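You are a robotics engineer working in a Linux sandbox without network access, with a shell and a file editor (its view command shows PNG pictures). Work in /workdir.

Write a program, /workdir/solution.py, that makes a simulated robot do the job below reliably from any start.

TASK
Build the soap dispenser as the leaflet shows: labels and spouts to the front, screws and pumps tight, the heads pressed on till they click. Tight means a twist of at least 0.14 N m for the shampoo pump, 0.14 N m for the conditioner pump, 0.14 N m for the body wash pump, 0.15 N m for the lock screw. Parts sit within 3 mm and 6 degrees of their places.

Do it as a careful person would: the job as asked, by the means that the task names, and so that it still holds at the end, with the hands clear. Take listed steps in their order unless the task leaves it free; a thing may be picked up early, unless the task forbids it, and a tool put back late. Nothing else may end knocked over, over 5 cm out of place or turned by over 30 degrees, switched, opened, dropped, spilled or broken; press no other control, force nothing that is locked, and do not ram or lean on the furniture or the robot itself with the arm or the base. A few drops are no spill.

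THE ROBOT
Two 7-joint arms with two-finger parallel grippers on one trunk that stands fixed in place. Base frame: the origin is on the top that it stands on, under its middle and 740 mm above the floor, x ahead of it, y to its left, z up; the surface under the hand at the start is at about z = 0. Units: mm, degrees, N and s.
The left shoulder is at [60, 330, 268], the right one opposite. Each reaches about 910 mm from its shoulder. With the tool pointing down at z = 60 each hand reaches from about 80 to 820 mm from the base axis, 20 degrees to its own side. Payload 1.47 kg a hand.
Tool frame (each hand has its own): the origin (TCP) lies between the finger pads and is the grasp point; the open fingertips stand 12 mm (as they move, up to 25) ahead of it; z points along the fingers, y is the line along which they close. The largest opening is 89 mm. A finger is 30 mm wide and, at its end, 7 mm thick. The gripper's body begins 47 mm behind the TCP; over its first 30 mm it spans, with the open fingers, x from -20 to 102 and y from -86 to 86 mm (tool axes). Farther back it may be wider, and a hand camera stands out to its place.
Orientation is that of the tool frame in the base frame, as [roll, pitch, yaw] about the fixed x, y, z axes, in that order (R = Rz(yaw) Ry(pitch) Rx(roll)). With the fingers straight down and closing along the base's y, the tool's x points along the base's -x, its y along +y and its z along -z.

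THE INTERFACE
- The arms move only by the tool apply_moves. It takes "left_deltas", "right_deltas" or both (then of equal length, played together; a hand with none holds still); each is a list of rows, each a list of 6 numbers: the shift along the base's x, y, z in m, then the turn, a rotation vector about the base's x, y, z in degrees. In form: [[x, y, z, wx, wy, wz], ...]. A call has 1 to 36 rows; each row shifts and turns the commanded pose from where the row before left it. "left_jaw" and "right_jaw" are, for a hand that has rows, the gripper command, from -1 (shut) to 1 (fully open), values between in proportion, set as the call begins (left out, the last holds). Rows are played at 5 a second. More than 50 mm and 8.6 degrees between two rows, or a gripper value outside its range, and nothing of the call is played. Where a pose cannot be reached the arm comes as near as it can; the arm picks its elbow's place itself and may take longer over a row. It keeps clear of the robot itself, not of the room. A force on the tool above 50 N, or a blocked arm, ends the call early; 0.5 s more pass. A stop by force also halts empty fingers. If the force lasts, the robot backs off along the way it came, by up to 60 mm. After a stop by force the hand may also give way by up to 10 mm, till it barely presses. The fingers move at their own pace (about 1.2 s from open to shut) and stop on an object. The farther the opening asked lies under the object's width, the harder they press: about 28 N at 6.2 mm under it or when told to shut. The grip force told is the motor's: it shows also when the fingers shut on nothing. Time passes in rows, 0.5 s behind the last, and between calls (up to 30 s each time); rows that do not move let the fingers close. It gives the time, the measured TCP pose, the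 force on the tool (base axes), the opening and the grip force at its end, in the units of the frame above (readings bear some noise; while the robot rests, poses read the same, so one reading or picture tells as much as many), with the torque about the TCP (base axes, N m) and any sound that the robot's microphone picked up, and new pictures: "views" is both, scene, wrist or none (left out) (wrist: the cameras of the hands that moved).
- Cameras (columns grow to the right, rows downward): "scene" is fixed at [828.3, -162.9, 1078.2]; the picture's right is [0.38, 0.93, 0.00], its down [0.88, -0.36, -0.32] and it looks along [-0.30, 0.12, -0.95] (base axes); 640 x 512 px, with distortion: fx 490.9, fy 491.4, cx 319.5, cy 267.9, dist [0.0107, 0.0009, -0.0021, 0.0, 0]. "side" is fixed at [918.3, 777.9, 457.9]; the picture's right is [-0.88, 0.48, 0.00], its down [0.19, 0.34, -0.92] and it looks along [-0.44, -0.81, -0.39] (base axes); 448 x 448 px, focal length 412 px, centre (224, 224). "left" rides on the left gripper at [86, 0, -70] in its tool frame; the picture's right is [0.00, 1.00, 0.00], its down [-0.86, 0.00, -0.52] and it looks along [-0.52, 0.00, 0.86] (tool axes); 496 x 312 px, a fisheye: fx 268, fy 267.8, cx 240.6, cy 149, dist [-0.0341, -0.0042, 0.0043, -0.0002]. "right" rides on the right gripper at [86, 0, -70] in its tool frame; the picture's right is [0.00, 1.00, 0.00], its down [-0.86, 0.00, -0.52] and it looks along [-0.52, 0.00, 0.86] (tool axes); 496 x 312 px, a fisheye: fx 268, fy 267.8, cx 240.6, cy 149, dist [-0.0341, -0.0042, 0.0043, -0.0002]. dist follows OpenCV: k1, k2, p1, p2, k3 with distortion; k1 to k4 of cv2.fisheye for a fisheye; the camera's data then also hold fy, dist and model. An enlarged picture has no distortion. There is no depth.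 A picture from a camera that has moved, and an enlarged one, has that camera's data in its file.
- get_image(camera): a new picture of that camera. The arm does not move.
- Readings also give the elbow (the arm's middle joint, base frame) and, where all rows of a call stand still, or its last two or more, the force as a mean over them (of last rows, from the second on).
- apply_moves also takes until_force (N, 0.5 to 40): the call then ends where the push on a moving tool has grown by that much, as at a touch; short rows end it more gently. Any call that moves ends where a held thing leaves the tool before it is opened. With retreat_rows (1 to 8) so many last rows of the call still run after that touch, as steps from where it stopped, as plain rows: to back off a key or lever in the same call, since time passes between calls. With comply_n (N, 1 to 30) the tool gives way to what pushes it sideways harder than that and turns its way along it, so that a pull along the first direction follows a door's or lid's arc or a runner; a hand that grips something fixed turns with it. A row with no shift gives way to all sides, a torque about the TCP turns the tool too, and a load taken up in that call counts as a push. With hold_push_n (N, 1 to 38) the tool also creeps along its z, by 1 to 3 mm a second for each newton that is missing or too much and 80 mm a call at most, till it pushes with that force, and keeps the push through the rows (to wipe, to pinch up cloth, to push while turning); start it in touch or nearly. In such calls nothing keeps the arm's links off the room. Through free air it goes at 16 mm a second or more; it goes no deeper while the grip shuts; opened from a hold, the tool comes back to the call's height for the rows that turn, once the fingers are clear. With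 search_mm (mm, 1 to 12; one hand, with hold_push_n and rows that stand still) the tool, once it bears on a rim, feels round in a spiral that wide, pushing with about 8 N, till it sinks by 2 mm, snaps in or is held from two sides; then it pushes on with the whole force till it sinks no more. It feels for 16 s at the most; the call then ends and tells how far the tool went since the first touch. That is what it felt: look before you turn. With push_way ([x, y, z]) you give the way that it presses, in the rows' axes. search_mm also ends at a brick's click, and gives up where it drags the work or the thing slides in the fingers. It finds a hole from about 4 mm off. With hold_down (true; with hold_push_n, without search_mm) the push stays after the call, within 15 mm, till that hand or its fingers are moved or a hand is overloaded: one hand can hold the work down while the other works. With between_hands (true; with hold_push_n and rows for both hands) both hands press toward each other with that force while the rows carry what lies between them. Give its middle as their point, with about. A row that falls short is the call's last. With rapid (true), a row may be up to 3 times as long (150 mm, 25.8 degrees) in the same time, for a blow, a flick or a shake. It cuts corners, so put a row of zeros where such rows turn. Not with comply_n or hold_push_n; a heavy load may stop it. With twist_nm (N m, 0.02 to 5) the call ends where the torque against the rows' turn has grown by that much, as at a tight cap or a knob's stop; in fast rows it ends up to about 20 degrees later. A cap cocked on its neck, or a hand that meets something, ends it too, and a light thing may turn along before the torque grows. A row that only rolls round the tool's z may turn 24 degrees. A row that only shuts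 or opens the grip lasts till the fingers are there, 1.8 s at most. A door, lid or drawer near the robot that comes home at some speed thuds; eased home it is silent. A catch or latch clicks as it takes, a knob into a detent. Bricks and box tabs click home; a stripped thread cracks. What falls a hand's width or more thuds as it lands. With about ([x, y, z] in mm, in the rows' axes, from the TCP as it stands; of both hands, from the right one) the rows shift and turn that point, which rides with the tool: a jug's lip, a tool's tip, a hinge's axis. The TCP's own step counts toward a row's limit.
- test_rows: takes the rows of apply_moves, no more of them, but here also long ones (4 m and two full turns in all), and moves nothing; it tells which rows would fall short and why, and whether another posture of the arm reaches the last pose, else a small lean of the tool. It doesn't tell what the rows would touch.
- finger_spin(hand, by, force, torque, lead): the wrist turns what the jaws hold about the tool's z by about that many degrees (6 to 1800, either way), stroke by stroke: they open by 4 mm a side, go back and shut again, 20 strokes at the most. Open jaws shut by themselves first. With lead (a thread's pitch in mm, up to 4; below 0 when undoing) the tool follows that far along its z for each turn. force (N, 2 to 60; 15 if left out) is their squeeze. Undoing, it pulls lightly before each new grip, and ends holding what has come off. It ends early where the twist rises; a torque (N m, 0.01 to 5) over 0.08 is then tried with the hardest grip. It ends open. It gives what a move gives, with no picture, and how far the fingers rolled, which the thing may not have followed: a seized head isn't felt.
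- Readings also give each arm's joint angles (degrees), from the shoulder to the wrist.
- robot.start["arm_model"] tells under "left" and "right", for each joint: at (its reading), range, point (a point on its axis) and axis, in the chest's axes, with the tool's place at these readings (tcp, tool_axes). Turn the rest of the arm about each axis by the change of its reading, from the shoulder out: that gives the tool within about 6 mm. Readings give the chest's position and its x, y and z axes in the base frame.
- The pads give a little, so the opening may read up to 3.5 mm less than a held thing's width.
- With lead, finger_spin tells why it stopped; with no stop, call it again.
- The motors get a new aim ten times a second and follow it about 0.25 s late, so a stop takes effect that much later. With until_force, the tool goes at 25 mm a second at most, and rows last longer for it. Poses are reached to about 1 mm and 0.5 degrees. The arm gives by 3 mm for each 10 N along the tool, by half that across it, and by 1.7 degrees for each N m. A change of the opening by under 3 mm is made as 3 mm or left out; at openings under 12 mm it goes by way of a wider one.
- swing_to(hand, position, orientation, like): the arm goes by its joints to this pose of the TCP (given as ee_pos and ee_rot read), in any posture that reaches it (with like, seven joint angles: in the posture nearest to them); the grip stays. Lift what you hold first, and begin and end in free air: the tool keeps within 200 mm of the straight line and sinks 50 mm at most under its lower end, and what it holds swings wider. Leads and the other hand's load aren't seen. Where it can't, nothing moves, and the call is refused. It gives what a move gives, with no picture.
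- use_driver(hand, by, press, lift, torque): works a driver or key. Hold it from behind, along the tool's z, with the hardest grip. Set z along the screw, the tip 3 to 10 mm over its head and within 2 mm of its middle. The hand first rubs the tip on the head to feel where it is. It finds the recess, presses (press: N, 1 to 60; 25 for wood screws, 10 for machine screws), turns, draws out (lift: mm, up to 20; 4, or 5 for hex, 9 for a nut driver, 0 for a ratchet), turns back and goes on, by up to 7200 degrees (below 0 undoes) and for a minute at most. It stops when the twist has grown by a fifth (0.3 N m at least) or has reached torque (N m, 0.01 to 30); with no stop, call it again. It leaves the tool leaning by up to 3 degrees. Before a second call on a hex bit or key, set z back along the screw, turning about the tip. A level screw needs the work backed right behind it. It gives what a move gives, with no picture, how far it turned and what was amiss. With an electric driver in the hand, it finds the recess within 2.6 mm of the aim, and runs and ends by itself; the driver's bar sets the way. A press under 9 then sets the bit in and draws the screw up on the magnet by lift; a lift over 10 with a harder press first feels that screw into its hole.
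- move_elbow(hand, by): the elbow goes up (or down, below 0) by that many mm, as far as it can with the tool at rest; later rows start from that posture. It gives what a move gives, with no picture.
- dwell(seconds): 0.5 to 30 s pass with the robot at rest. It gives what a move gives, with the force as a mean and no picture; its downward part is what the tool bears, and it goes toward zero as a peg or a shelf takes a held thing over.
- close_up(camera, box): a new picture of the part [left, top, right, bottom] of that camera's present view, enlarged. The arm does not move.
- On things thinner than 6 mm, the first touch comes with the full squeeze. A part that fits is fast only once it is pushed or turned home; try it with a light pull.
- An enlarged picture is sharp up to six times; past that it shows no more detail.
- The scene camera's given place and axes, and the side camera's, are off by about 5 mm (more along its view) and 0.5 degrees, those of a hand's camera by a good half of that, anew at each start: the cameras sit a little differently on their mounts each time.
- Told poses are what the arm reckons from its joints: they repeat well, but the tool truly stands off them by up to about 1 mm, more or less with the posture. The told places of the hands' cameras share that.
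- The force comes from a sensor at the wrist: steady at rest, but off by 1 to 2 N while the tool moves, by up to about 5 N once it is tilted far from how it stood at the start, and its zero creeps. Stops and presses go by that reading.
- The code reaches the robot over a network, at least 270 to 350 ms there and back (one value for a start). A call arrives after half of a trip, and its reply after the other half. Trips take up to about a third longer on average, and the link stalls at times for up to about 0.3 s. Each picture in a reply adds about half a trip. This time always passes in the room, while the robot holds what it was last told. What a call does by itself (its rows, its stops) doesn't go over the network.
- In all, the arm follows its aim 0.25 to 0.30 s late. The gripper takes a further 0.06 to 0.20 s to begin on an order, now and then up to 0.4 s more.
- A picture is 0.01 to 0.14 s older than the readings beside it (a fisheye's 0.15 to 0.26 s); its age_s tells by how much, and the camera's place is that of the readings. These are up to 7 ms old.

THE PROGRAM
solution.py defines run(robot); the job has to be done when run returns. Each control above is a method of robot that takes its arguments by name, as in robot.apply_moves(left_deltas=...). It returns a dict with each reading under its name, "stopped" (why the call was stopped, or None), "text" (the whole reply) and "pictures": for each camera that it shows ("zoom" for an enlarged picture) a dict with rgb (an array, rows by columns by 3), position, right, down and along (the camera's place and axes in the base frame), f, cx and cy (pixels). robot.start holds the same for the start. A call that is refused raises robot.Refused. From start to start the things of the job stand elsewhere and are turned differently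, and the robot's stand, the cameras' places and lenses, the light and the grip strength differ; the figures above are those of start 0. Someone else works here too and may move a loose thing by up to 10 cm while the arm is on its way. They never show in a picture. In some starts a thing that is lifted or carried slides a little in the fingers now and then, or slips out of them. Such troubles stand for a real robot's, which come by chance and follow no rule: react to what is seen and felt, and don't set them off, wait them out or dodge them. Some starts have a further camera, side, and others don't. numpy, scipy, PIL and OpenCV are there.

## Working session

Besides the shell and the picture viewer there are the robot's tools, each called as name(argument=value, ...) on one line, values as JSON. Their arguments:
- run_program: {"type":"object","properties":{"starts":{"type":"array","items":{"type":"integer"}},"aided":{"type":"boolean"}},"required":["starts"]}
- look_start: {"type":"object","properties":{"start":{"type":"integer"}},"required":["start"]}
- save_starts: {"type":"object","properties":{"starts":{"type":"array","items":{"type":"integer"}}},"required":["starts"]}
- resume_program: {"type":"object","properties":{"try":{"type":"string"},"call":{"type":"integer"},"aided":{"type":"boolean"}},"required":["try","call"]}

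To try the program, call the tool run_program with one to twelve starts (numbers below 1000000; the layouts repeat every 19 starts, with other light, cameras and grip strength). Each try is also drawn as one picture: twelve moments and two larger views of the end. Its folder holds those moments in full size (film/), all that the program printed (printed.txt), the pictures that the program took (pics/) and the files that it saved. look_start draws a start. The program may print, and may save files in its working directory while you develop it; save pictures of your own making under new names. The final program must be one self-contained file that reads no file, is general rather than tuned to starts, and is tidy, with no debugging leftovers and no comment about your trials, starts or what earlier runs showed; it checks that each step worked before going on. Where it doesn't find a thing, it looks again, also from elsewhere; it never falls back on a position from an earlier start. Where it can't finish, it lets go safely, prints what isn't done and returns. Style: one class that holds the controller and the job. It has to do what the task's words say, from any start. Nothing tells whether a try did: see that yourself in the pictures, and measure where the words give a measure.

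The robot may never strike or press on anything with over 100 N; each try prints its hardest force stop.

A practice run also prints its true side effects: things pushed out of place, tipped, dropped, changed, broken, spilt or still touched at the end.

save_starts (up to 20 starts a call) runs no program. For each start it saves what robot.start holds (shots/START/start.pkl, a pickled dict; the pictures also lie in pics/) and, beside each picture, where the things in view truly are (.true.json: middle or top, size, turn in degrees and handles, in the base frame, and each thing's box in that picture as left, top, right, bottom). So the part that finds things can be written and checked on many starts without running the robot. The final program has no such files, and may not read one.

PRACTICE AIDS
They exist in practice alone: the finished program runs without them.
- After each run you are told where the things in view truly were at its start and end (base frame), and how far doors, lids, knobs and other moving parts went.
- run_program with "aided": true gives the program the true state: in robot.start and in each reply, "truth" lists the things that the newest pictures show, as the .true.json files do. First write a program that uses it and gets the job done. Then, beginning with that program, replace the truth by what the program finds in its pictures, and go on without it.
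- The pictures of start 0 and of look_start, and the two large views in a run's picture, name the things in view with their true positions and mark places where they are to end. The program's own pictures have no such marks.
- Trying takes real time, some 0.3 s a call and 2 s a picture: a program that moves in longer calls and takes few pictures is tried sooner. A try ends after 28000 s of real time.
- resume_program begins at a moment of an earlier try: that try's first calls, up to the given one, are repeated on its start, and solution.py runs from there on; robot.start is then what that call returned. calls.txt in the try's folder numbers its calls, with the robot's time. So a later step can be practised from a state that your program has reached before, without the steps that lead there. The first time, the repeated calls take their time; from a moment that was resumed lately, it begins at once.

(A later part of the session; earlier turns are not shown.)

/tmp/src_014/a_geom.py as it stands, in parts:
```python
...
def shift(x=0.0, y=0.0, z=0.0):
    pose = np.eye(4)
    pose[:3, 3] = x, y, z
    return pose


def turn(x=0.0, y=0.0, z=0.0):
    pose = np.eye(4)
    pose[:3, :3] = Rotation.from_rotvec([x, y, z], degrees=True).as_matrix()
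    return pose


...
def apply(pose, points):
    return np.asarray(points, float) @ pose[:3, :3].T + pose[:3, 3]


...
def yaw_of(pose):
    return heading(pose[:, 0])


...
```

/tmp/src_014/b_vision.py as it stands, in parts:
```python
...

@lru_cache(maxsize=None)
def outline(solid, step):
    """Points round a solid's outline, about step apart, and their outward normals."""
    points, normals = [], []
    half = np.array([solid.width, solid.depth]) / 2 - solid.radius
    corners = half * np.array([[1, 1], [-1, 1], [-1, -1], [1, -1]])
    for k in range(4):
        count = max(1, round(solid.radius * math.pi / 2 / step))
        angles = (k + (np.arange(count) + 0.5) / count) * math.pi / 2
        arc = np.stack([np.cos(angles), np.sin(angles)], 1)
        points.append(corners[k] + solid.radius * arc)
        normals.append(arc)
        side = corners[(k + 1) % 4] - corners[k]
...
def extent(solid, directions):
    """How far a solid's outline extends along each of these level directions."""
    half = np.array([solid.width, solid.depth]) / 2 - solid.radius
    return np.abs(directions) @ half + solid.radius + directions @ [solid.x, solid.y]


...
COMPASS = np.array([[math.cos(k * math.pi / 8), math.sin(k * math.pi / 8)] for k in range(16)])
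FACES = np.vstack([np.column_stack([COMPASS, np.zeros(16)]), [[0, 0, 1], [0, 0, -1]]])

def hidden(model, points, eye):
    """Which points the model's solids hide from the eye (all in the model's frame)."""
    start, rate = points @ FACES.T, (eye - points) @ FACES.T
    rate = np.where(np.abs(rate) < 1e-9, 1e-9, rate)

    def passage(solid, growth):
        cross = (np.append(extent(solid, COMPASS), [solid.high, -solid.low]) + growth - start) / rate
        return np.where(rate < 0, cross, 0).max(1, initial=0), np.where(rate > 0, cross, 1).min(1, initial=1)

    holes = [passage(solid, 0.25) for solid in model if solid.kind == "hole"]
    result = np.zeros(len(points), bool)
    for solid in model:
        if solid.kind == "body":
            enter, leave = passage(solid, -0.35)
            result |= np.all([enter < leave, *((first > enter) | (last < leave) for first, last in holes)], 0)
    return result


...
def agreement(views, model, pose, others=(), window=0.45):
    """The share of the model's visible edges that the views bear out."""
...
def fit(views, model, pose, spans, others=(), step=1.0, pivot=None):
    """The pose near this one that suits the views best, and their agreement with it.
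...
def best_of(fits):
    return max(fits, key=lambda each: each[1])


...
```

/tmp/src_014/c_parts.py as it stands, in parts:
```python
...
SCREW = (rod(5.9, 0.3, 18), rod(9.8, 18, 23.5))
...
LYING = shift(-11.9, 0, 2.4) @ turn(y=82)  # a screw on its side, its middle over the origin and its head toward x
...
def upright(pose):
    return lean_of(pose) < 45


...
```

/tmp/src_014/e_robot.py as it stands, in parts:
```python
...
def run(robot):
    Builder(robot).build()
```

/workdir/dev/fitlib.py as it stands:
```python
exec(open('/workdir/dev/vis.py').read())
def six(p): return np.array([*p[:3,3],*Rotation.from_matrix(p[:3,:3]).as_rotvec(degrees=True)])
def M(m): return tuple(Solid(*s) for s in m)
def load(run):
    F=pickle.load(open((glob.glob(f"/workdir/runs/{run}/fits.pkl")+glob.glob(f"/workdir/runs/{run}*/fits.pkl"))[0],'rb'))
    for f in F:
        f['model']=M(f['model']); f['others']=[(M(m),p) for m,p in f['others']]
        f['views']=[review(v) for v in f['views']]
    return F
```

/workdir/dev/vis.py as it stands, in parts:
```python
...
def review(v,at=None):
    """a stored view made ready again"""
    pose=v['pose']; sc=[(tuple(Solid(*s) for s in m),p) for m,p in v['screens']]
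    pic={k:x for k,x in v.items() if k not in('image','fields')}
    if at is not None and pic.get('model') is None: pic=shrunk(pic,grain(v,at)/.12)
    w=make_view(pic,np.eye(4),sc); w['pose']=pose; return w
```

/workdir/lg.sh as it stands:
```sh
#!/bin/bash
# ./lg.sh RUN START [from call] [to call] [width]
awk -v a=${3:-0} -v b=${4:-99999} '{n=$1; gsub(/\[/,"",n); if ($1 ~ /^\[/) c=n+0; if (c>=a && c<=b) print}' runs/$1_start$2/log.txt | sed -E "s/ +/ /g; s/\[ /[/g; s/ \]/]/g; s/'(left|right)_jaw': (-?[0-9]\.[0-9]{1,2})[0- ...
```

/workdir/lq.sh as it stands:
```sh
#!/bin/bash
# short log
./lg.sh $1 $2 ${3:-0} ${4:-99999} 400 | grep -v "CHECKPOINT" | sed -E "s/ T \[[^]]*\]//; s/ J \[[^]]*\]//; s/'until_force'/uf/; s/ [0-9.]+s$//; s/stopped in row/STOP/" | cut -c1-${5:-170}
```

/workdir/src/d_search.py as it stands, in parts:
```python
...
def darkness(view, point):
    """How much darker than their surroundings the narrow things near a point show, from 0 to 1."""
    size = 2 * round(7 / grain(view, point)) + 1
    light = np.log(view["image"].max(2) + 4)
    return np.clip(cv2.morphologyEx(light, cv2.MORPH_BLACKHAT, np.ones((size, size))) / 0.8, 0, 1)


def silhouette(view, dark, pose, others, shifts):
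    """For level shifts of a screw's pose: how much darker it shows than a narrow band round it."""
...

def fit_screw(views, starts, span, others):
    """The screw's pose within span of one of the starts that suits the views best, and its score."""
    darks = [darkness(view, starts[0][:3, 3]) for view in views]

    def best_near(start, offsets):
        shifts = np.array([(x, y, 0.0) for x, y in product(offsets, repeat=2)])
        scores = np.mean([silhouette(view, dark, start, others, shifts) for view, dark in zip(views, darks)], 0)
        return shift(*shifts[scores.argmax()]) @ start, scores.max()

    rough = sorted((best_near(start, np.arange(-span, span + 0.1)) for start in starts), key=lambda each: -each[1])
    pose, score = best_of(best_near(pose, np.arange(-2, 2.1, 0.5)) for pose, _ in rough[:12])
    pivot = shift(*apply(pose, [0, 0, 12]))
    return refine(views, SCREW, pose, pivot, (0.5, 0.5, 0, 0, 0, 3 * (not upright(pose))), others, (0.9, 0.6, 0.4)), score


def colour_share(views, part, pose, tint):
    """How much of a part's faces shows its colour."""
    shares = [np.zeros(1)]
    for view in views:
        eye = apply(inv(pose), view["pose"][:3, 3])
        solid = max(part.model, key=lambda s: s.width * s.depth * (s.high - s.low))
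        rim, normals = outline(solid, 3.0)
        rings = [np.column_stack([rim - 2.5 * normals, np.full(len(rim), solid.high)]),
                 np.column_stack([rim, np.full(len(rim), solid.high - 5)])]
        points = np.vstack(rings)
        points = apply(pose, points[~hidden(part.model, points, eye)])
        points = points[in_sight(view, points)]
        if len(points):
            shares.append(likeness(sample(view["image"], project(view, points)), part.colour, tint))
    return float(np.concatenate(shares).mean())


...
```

```bash
cd /workdir; ./lq.sh 014 59 545 556 200; ./lq.sh 014 72 436 453 170; ./lq.sh 013 43 46 52 170
```

```text
545 l 5 {jaw -0.03} t1854 [538.2 38.5 207.1] y-31 l0.4 F [-0.1 0.1 -0.7] gap 43.3 0.1 {'hardest press of base, trunk or arm so far': '56 N', 'stops so far': 1}
546 fit122 stand [488.82 -2.73 0. 21.68 0.] d [0.13 -0.23 0. 0. 0. -0.03] score 0.90
547 fit123 blue pump [538. 37.82 26.56 -31.37 0.] d [0.12 -0.86 -0.44 0. 0. 0.] score 0.83
548 l 2 t1858 [537.5 38.2 191.3] y-31 l0.3 F [-0.1 0.1 -0.3] gap 43.3 0.0 {'hardest press of base, trunk or arm so far': '56 N', 'stops so far': 1}
549 l 9 {uf: 4.0} t1861 [537.8 37.7 160.9] y-31 l0.3 F [-0.1 0. -0.4] gap 43.3 0.1 {'hardest press of base, trunk or arm so far': '56 N', 'stops so far': 1}
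550 TRUE body wash flask [538.0, 38.0, 73.0] 23.0 tilt 0
550 TRUE body wash pump [538.0, 38.0, 88.0] 37.0 tilt 0
550 l finger_spin {'by': 1800, 'lead': 3.0, 'force': 15, 'torque': 0.24} t1936 [538.7 38.4 153.2] y200 l0.4 F [0.1 -0.1 -0.5] gap 49.6 0.0 the twist at the w {'hardest press of base, trunk or arm so f
550 TEXT hardest press of base, trunk or arm so far: 56 N / stops so far: 1 / fingers rolled: 1046.0 / strokes: 8 / stopped: the twist at the wrist rose to the torque asked for
551 l 3 {jaw -0.03} t1938 [538.7 38.4 153.2] y200 l0.4 F [0.1 -0.2 -0.7] gap 42.5 0.0 {'hardest press of base, trunk or arm so far': '56 N', 'stops so far': 1}
552 l 4 t1940 [538.6 38.4 197.7] y200 l0.4 F [0.1 0. -0.9] gap 42.5 0.0 {'hardest press of base, trunk or arm so far': '56 N', 'stops so far': 1}
552 PLAN orange head left w22 take inf lean 10 wound -22 cost 0.2 
552 FAILED the orange head there is no way to grip the orange head
554 l 5 t1960 [538.8 38.7 223.2] y200 l0.4 F [0.1 -0.4 -1.] gap 42.5 0.0 {'hardest press of base, trunk or arm so far': '56 N', 'stops so far': 1}
555 l 28 t1966 [330.9 541. 330.4] y38 l0.1 F [0.2 -0.3 -0.8] gap 42.5 0.0 {'hardest press of base, trunk or arm so far': '56 N', 'stops so far': 1}
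436 TRUE bottle yoke [510.0, -122.0, 141.0] 145.0 tilt 0
436 r 4 t1030 [509.7 -121.4 163.5] y-35 l0.2 F [0.6 0.4 -0.6] gap 40.0 27.7 
437 TRUE bottle yoke [512.0, -122.0, 139.0] 145.0 tilt 0
437 r 27 {uf: 3} t1032 [511. -121.4 162.2] y-35 l0.1 F [0. 0.2 1.4] gap 40.0 27.6 STOP 6 ( 
437 short yoke [1.2 -2.09] 21.7
438 TRUE bottle yoke [514.0, -120.0, 141.0] 145.0 tilt 0
438 r 4 t1033 [513.5 -119.1 163.6] y-35 l0.3 F [0. 0.8 -0.8] gap 40.0 28.3 
439 TRUE bottle yoke [514.0, -120.0, 139.0] 145.0 tilt 0
439 r 27 {uf: 3} t1035 [513.3 -119.6 162.2] y-35 l0.3 F [-0.3 0.6 1.1] gap 40.0 27.2 STOP 5 ( 
439 short yoke [3. 1.04] 21.7
439 FAILED the yoke the yoke does not go into its place
441 TRUE bottle yoke [514.0, -120.0, 164.0] 145.0 tilt 0
441 r 5 t1037 [512.6 -119.6 187.3] y-35 l0.3 F [0.4 0.7 -0.6] gap 40.0 27.5 
442 TRUE bottle yoke [430.0, -417.0, 14.0] 125.0 tilt 1
442 r 15 t1040 [397.7 -381.9 276.4] y-37 l0.3 F [0. 1. 0.4] gap 22.9 1.3 STOP 9 ( 
442 TEXT STOP 9 (right hand): the held thing left the tool; the commanded pose is now the measured one
442 FAILED the yoke the yoke slipped out of the fingers
443 TRUE bottle yoke [430.0, -417.0, 13.0] 125.0 tilt 4
444 r 8 t1043 [329.3 -540.1 330.] y-38 l0.1 F [0.6 0.5 0.5] gap 0.0 23.0 
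447 find stand [524.46 -104.8 0. 144.8 0.] [0.69 0.67 0.67 0.53]
447 find pump tray [547.09 204.09 0. 92.77 0.] [0.79 0.77 0.51 0.48]
447 find flask tray [527. -399.75 0. 92.93 0.] [0.8 0.79 0.78 0.77]
447 find key [651.38 299.19 4. 93.36 0.] [0.61 0.56 0.49 0.48]
447 find orange pump [442.84 198.58 11. 0. 0.] [0.75 0.75 0.5 0.4]
447 find green pump [440.12 254.46 11. 0. 0.] [0.75 0.75 0.51 0.4]
447 find blue pump [445.56 142.71 11. 0. 0.] [0.74 0.74 0.73 0.36]
447 find orange head [515.01 236.7 4. 2.52 0.] [0.81 0.77 0.43 0.39]
447 find green head [521.1 116.79 4. 1.85 0.] [0.76 0.76 0.52 0.46]
447 find blue head [542.61 163.39 4. -162.52 0.] [0.74 0.63 0.61 0.53]
447 find yoke [433.74 -411.14 14. 125.69 0.] [0.64 0.51 0.51 0.51]
447 PLAN yoke right w40 take 0.0 lean 0 wound -42 cost 0.1 
448 r 14 {jaw 0.12} t1079 [434.2 -411.4 68.] y-54 l0.2 F [0.2 0.4 0.6] gap 49.5 0.1 
449 fit54 yoke [431.39 -419.88 14. -54.91 0.] d [5.72 -7.01 -0. 0. 0. -0.59] score 0.52
450 r 2 t1081 [431.1 -419.2 50.2] y-55 l0.1 F [0.5 0.2 1.] gap 49.5 0.1 
451 r 3 {uf: 6} t1083 [431. -419.4 43.1] y-54 l0.2 F [0.5 0. 0.8] gap 49.5 0.1 
452 r 4 {uf: 3} t1084 [431.2 -419.6 39.9] y-54 l0.2 F [0.5 0.2 0.3] gap 49.5 0.0 
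453 TRUE bottle yoke [445.0, -408.0, 12.0] 121.0 tilt 3
453 r 3 {jaw -1.0} t1086 [431.3 -419.7 40.3] y-54 l0.2 F [0.6 -0.1 1.1] gap 0.0 21.7 
453 FAILED the yoke the fingers did not close on the yoke
46 fit6 grid [541.23 254.09 4. -94.79 0.] d [-1.77 -0.75 0. 0. 0. -0.33] score 0.90
47 l 3 t174 [541.2 253.9 59.6] y265 l0.4 F [0. 0. 0.2] gap 18.1 0.0 
48 l 5 {uf: 6} t176 [541.1 253.7 44.] y265 l0.4 F [0. 0. 0.1] gap 18.1 0.0 
49 l 5 {uf: 3} t178 [541. 253.7 40.8] y265 l0.3 F [-0.2 0.1 0.] gap 18.1 0.0 
50 l 3 {jaw -1.0} t180 [541.1 253.7 40.9] y265 l0.3 F [-0.1 0. 0.2] gap 8.1 27.6 
51 l 4 t182 [541.9 253.8 61.7] y265 l0.4 F [-0.1 0. -0.1] gap 1.5 1.3 
51 FAILED the drip grid the grid slipped out of the fingers
```

```bash
cd /workdir; ./lq.sh 014 59 557 558 150 | head -20; grep -h "TRUE.*head" runs/014_start59/log.txt | tail -3 | cut -c1-120; ./lq.sh 014 59 335 338 260; ./lq.sh 014 73 650 658 140 | grep -v "find .* pump\|find key"
```

```text
558 find stand [490.43 -4.95 0. 21.75 0.] [0.6 0.57 0.34 0.3]
558 find pump tray [491.24 322.18 0. 85.22 0.] [0.84 0.84 0.61 0.51]
558 find flask tray [482.58 -322.33 0. 92.48 0.] [0.87 0.86 0.86 0.68]
558 find key [602.18 398.93 4. 85.56 0.] [0.68 0.68 0.66 0.51]
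558 find green head [411.65 241.26 4. -7.38 0.] [0.78 0.78 0.55 0.54]
558 find blue head [420.2 302.31 4. -6.91 0.] [0.77 0.73 0.62 0.54]
558 find orange head [427. 361.9 4. -16.93 0.] [0.65 0.64 0.52 0.44]
558 PLAN orange head left w22 take inf lean 10 wound -22 cost 0.2 
558 FAILED the orange head there is no way to grip the orange head
[393 4544]       TRUE body wash pump head [437.0, 301.0, 13.0] 84.0 tilt 0
[459 5355]       TRUE shampoo pump head [442.0, 358.0, 11.0] 78.0 tilt 17
[459 5355]       TRUE conditioner pump head [428.0, 239.0, 13.0] 83.0 tilt 0
335 TRUE screw [([391.0, -291.0, 8.0], 82)]
335 l 3 {jaw -0.23} t961 [378.8 -291.3 30.3] y2 l0.4 F [-0.8 0.1 -0.3] gap 34.0 0.1 
336 l 4 t963 [378.4 -291.2 75.3] y2 l0.4 F [-0.7 0.2 -0.9] gap 34.0 0.1 
336 PLAN second screw left w9.8 take 4.3 lean 52 wound -26 cost 2.1 
337 TRUE shampoo flask [424.0, -11.0, 74.0] 22.0 tilt 3
337 TRUE conditioner flask [481.0, 14.0, 73.0] 22.0 tilt 1
337 TRUE bottle yoke [482.0, 12.0, 118.0] -157.0 tilt 2
337 l 22 {jaw -0.66} t969 [392.1 -281. 84.9] y-87 l53.3 F [-0.4 0.7 -0.7] gap 15.2 0.0 {'the left forearm leant on something, up to 47 N': '', 'hardest press of base, trunk or arm so far': '47 N'}
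338 TRUE shampoo flask [425.0, -12.0, 74.0] 22.0 tilt 4
338 TRUE conditioner flask [481.0, 13.0, 74.0] 22.0 tilt 2
338 TRUE bottle yoke [482.0, 11.0, 118.0] -156.0 tilt 4
338 l 3 {jaw -0.66} t970 [392.7 -282. 86.5] y-88 l53.5 F [-0.7 0.9 -0.7] gap 15.2 0.0 STOP 2 ( {'the left forearm leant on something, up to 57 N': '', 'hardest press of base, trunk or arm so far': '56 N', 'stops so far': 1}
338 TEXT the left forearm leant on something, up to 57 N / hardest press of base, trunk or arm so far: 56 N / stops so far: 1 / STOP 2 (left hand): the arm was blocked (forearm on something outside); the commanded pose is now the measured one
338 FAILED the second screw the left hand was stopped: STOP 2 (left hand): the arm was blocked (forearm on something outside); the commanded pose is now the measured one
650 l 15 {jaw -0.28} t2905 [503.1 328.8 69.9] y239 l0.1 F [-0.7 0.9 0.1] gap 31.6 0.1 
651 fit132 blue head [500.48 325.42 4. 70.17 0.] d [2.15 -0.03 0. 0. 0. -4.24] score 0.17
651 FAILED the blue head the blue head is not where it should be
653 l 5 t2908 [503.8 328.7 94.7] y239 l0.1 F [-0.8 0.7 0.] gap 31.6 0.0 
654 l 24 t2914 [329.9 541.6 331.] y38 l0.2 F [-1. 0.6 -0.2] gap 31.6 0.0 
655 l 3 t2916 [329.8 539.9 329.6] y38 l0.3 F [-0.8 0.5 0.3] gap 31.6 0.0 
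658 find stand [535.8 51.93 0. -105.22 0.] [0.52 0.52 0.35 0.33]
658 find pump tray [525.03 365.57 0. 90.01 0.] [0.8 0.8 0.52 0.]
658 find flask tray [516.75 -274.21 0. 92.87 0.] [0.82 0.82 0.82 0.61]
658 find blue head [441.92 349.7 4. 96.47 0.] [0.66 0.63 0.54 0.48]
658 PLAN blue head left w22 take inf lean 10 wound 93 cost 20.9 ASIDE [525.04 330.57 4. -89.99 0.]
658 FAILED the blue head there is no way to grip the blue head
```

```bash
cd /workdir; python3 - <<'E'
s=open('src/d_search.py').read()
a=s.index('def fit_screw'); b=s.index('def colour_share')
s=s[:a]+'''def fit_screw(views, spot, others):
    """The pose of a screw that stands or lies near a spot on the floor, and how well the views bear it out."""
    darks = [darkness(view, spot[:3, 3]) for view in views]

    def darkest(start, offsets):
        shifts = np.array([(x, y, 0.0) for x, y in product(offsets, repeat=2)])
        scores = np.mean([silhouette(view, dark, start, others, shifts) for view, dark in zip(views, darks)], 0)
        return shift(*shifts[scores.argmax()]) @ start, scores.max()

    def edges(start, span, spin):
        pivot = shift(*apply(start, [0, 0, 12]))
        return fit(views, SCREW, start, (span, span, 0, 0, 0, spin * (not upright(start))), others, 1.2, pivot)

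    starts = [spot] + [spot @ turn(z=yaw) @ LYING for yaw in range(0, 360, 10)]
    rough = sorted((darkest(start, np.arange(-14, 14.1)) for start in starts), key=lambda each: -each[1])
    fits = [edges(pose, 3, 8) for pose, _ in rough[:8]] + [edges(start, 8.5, 15) for start in starts[::3]]
    return best_of((pose, math.sqrt(score * max(darkest(pose, [0])[1], 0))) for pose, score in fits)


'''+s[b:]
open('src/d_search.py','w').write(s)
E
cat > dev/sc1.py <<'E'
exec(open('/workdir/dev/fitlib.py').read())
S=pickle.load(open('/tmp/screws.pkl','rb')); ims=[]
for key,f in S.items():
    if f['tag']!='inspect': continue
    views=[review(v) for v in f['views']]; others=[(M(m),p) for m,p in f['others']]; t=time.time()
    mid=apply(f['start'],[0,0,12]); floor=4 if f['start'][2,3]>3.5 else 0
    p,sc=fit_screw(views,shift(*mid[:2],floor),others)
    d=lambda q:f"{apply(q,[0,0,12])[:2].round(1)} "+('up' if upright(q) else f'y{yaw_of(q):.0f}')
    print(key,'old',d(f['pose']),f"{f['score']:.2f}",' new',d(p),f'{sc:.2f} ag {agreement(views,SCREW,p,others):.2f} {time.time()-t:.1f}s')
E
head -8 dev/vis.py | cut -c1-200; OMP_NUM_THREADS=1 python3 dev/sc1.py
```

```text
import sys,pickle,glob,time; sys.path.insert(0,'/workdir')
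from mont import mont
for f in sorted(glob.glob('/workdir/src/[a-d]_*.py')): exec(compile(open(f).read(),f,'exec'))
np.set_printoptions(suppress=True,precision=2,linewidth=160)
def draw(view,items,gain=1.3,scale=1,others=()):
    im=(255*(np.clip(view['rgb'][...,::-1],0,255)/255.)**(1/gain)).astype(np.uint8).copy()
    if scale!=1: im=cv2.resize(im,None,fx=scale,fy=scale,interpolation=cv2.INTER_CUBIC)
    for model,pose in items:
Still running in the background as job /tmp/bash_jobs.1000/6406861a2272 (pid 8205).
```

```bash
cat /tmp/bash_jobs.1000/6406861a2272/stdout | tail -n +9; cat /tmp/bash_jobs.1000/6406861a2272/stderr; ps aux --sort=-%cpu | head -4 | cut -c1-150
```

```text
USER       PID %CPU %MEM    VSZ   RSS TTY      STAT START   TIME COMMAND
root      6347  0.2  0.0      0     0 ?        I    07:00   0:04 [kdamond.0]
```

```bash
cd /workdir; kill -- -$(cat /tmp/bash_jobs.1000/6406861a2272/pid); sed -i 's/s.)$/s'"'"',flush=True)/' dev/sc1.py; tail -1 dev/sc1.py | cut -c150-; cat > /tmp/p.py <<'E'
exec(open('/workdir/dev/fitlib.py').read())
import cProfile,pstats
S=pickle.load(open('/tmp/screws.pkl','rb')); print(len(S),sum(f['tag']=='inspect' for f in S.values()),flush=True)
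f=[f for f in S.values() if f['tag']=='inspect'][0]
views=[review(v) for v in f['views']]; others=[(M(m),p) for m,p in f['others']]; mid=apply(f['start'],[0,0,12])
print([v['image'].shape for v in views],len(others))
cProfile.run('fit_screw(views,shift(*mid[:2],4),others)','/tmp/prof'); pstats.Stats('/tmp/prof').sort_stats('cumtime').print_stats(12)
E
OMP_NUM_THREADS=1 timeout 200 python3 /tmp/p.py | cut -c1-140 | grep -v "^$"
```

```text
)
74 62
[(496, 496, 3), (496, 496, 3)] 16
Mon Dec 28 07:29:06 2026    /tmp/prof
         3258540 function calls (3254445 primitive calls) in 17.086 seconds
   Ordered by: cumulative time
   List reduced from 212 to 12 due to restriction <12>
   ncalls  tottime  percall  cumtime  percall filename:lineno(function)
        1    0.000    0.000   17.086   17.086 {built-in method builtins.exec}
        1    0.000    0.000   17.086   17.086 <string>:1(<module>)
        1    0.001    0.001   17.086   17.086 /workdir/src/d_search.py:95(fit_screw)
       21    0.001    0.000   13.532    0.644 /workdir/src/d_search.py:104(edges)
       21    0.001    0.000   13.530    0.644 /workdir/src/b_vision.py:337(fit)
     1030    0.399    0.000   11.019    0.011 /workdir/src/b_vision.py:191(in_sight)
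      798    0.074    0.000   10.617    0.013 /workdir/src/b_vision.py:205(visible_edges)
       63    0.023    0.000   10.430    0.166 /workdir/src/b_vision.py:294(refine)
      630    0.030    0.000   10.356    0.016 /workdir/src/b_vision.py:271(edge_terms)
    16800    1.264    0.000    9.923    0.001 /workdir/src/b_vision.py:98(hidden)
    67896    3.063    0.000    7.526    0.000 /workdir/src/b_vision.py:103(passage)
       58    0.010    0.000    3.495    0.060 /workdir/src/d_search.py:99(darkest)
```

```bash
cd /workdir; python3 - <<'E'
s=open('src/b_vision.py').read()
s=s.replace('''def hidden(model, points, eye):
    """Which points the model's solids hide from the eye (all in the model's frame)."""
    start, rate = points @ FACES.T, (eye - points) @ FACES.T
''','''@lru_cache(maxsize=None)
def reaches(solid):
    """How far a solid extends toward each of the faces."""
    return np.append(extent(solid, COMPASS), [solid.high, -solid.low])


def hidden(model, points, eye):
    """Which points the model's solids hide from the eye (all in the model's frame)."""
    start, rate = points @ FACES.T, (eye - points) @ FACES.T
    nearest = np.minimum(start.min(0, initial=np.inf), FACES @ eye)
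    model = [solid for solid in model if (nearest < reaches(solid) + 0.25).all()]
''')
s=s.replace("cross = (np.append(extent(solid, COMPASS), [solid.high, -solid.low]) + growth - start) / rate","cross = (reaches(solid) + growth - start) / rate")
open('src/b_vision.py','w').write(s)
E
cat > dev/sc1.py <<'E'
exec(open('/workdir/dev/fitlib.py').read())
S=pickle.load(open('/tmp/screws.pkl','rb')); seen=[]; n=0
for key,f in S.items():
    if f['tag']!='inspect': continue
    mid=apply(f['start'],[0,0,12]); floor=4 if f['start'][2,3]>3.5 else 0
    if any(k==key[0] and np.linalg.norm(m-mid)<6 for k,m in seen): continue
    seen.append((key[0],mid)); n+=1
    if n%2!=int(sys.argv[1]): continue
    views=[review(v) for v in f['views']]; others=[(M(m),p) for m,p in f['others']]; t=time.time()
    p,sc=fit_screw(views,shift(*mid[:2],floor),others)
    d=lambda q:f"{apply(q,[0,0,12])[:2].round(1)} "+('up' if upright(q) else f'y{yaw_of(q):.0f}')
    print(key,'old',d(f['pose']),f"{f['score']:.2f}",' new',d(p),f'{sc:.2f} ag {agreement(views,SCREW,p,others):.2f} {time.time()-t:.1f}s',flush=True)
E
export OMP_NUM_THREADS=1; (timeout 500 python3 dev/sc1.py 0 > /tmp/o0 &  timeout 500 python3 dev/sc1.py 1 > /tmp/o1; wait); sort /tmp/o0 /tmp/o1; for s in 59 65 75 71 72; do echo $s $(grep -h "TRUE screw" runs/014_start$s/log.txt | head -2 | sed 's/.*TRUE screw//'); done
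```

```text
('59', 44) old [607.3 308.1] y84 0.80  new [607.3 308.1] y83 0.50 ag 0.79 10.9s
('59', 46) old [589.6 353.8] up 0.78  new [589.6 353.8] up 0.66 ag 0.78 8.0s
('59', 49) old [607.5 308. ] y84 0.80  new [607.7 308.2] y82 0.45 ag 0.76 10.9s
('59', 59) old [609.9 264.4] y94 0.73  new [609.8 264.3] y93 0.69 ag 0.75 9.4s
('59', 65) old [607.  335.5] y-159 0.43  new [602.2 327.6] y80 0.38 ag 0.37 10.5s
('59', 67) old [590.1 295.9] y4 0.47  new [605.6 302.6] y43 0.28 ag 0.47 10.1s
('59', 69) old [601.  305.1] y-162 0.36  new [577.4 311.1] up 0.00 ag 0.34 7.9s
('59', 72) old [692.2 334.3] y-178 0.45  new [701.5 334.2] y-3 0.32 ag 0.47 10.1s
('59', 80) old [616.6 336.8] y-165 0.44  new [609.1 326.4] y82 0.25 ag 0.38 9.6s
('59', 82) old [607.9 303.3] y51 0.51  new [610.  306.2] y53 0.23 ag 0.50 8.9s
('59', 84) old [626.6 394.3] y107 0.44  new [625.3 400. ] y83 0.39 ag 0.49 10.2s
('59', 89) old [619.6 359.2] y-1 0.38  new [609.6 335.4] y82 0.29 ag 0.42 9.2s
('59', 91) old [622.4 344. ] y-88 0.41  new [615.6 339.3] y69 0.25 ag 0.36 9.3s
('65', 40) old [585.3 342.3] y24 0.57  new [577.4 350.8] y-82 0.74 ag 0.76 7.5s
('65', 42) old [595.4 394.7] up 0.92  new [595.4 394.7] up 0.68 ag 0.92 7.6s
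('65', 44) old [584.3 349.1] y-132 0.43  new [586.2 353.5] up 0.18 ag 0.28 6.6s
('65', 46) old [619.5 381.5] up 0.41  new [604.4 357.7] y-88 0.36 ag 0.45 8.9s
('65', 48) old [609.6 354.6] y-146 0.34  new [605.7 346.3] y70 0.31 ag 0.28 8.6s
('66', 40) old [647.8 398.3] up 0.81  new [647.8 398.3] up 0.64 ag 0.81 6.5s
('66', 42) old [649.8 355. ] up 0.73  new [649.8 355. ] up 0.59 ag 0.74 7.3s
('67', 40) old [646. 250.] up 0.86  new [646. 250.] up 0.67 ag 0.86 10.0s
('67', 42) old [632.3 208.5] up 0.76  new [632.3 208.5] up 0.61 ag 0.76 8.4s
('73', 48) old [633.  363.5] up 0.87  new [633.  363.6] up 0.70 ag 0.88 7.3s
('73', 50) old [633.2 407.7] up 0.90  new [633.2 407.7] up 0.69 ag 0.90 7.3s
('75', 52) old [655.1 215.5] y100 0.84  new [655.  215.5] y100 0.57 ag 0.84 8.5s
('75', 54) old [635.3 256.6] up 0.74  new [635.6 256. ] up 0.65 ag 0.83 6.8s
('75', 67) old [657.9 171.8] y91 0.69  new [657.9 171.8] y91 0.66 ag 0.70 10.4s
59 [([590.0, 353.0, 16.0], 0), ([607.0, 307.0, 8.0], 82)] [([590.0, 352.0, 16.0], 0), ([609.0, 264.0, 8.0], 82)]
65 [([595.0, 395.0, 16.0], 0), ([578.0, 351.0, 8.0], 82)] [([596.0, 395.0, 16.0], 0)]
75 [([636.0, 256.0, 16.0], 0), ([656.0, 214.0, 8.0], 82)] [([637.0, 254.0, 16.0], 0), ([659.0, 171.0, 8.0], 82)]
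71 [([516.0, 294.0, 8.0], 82), ([533.0, 263.0, 16.0], 0)]
72 [([654.0, 251.0, 16.0], 0), ([648.0, 185.0, 8.0], 82)]
```

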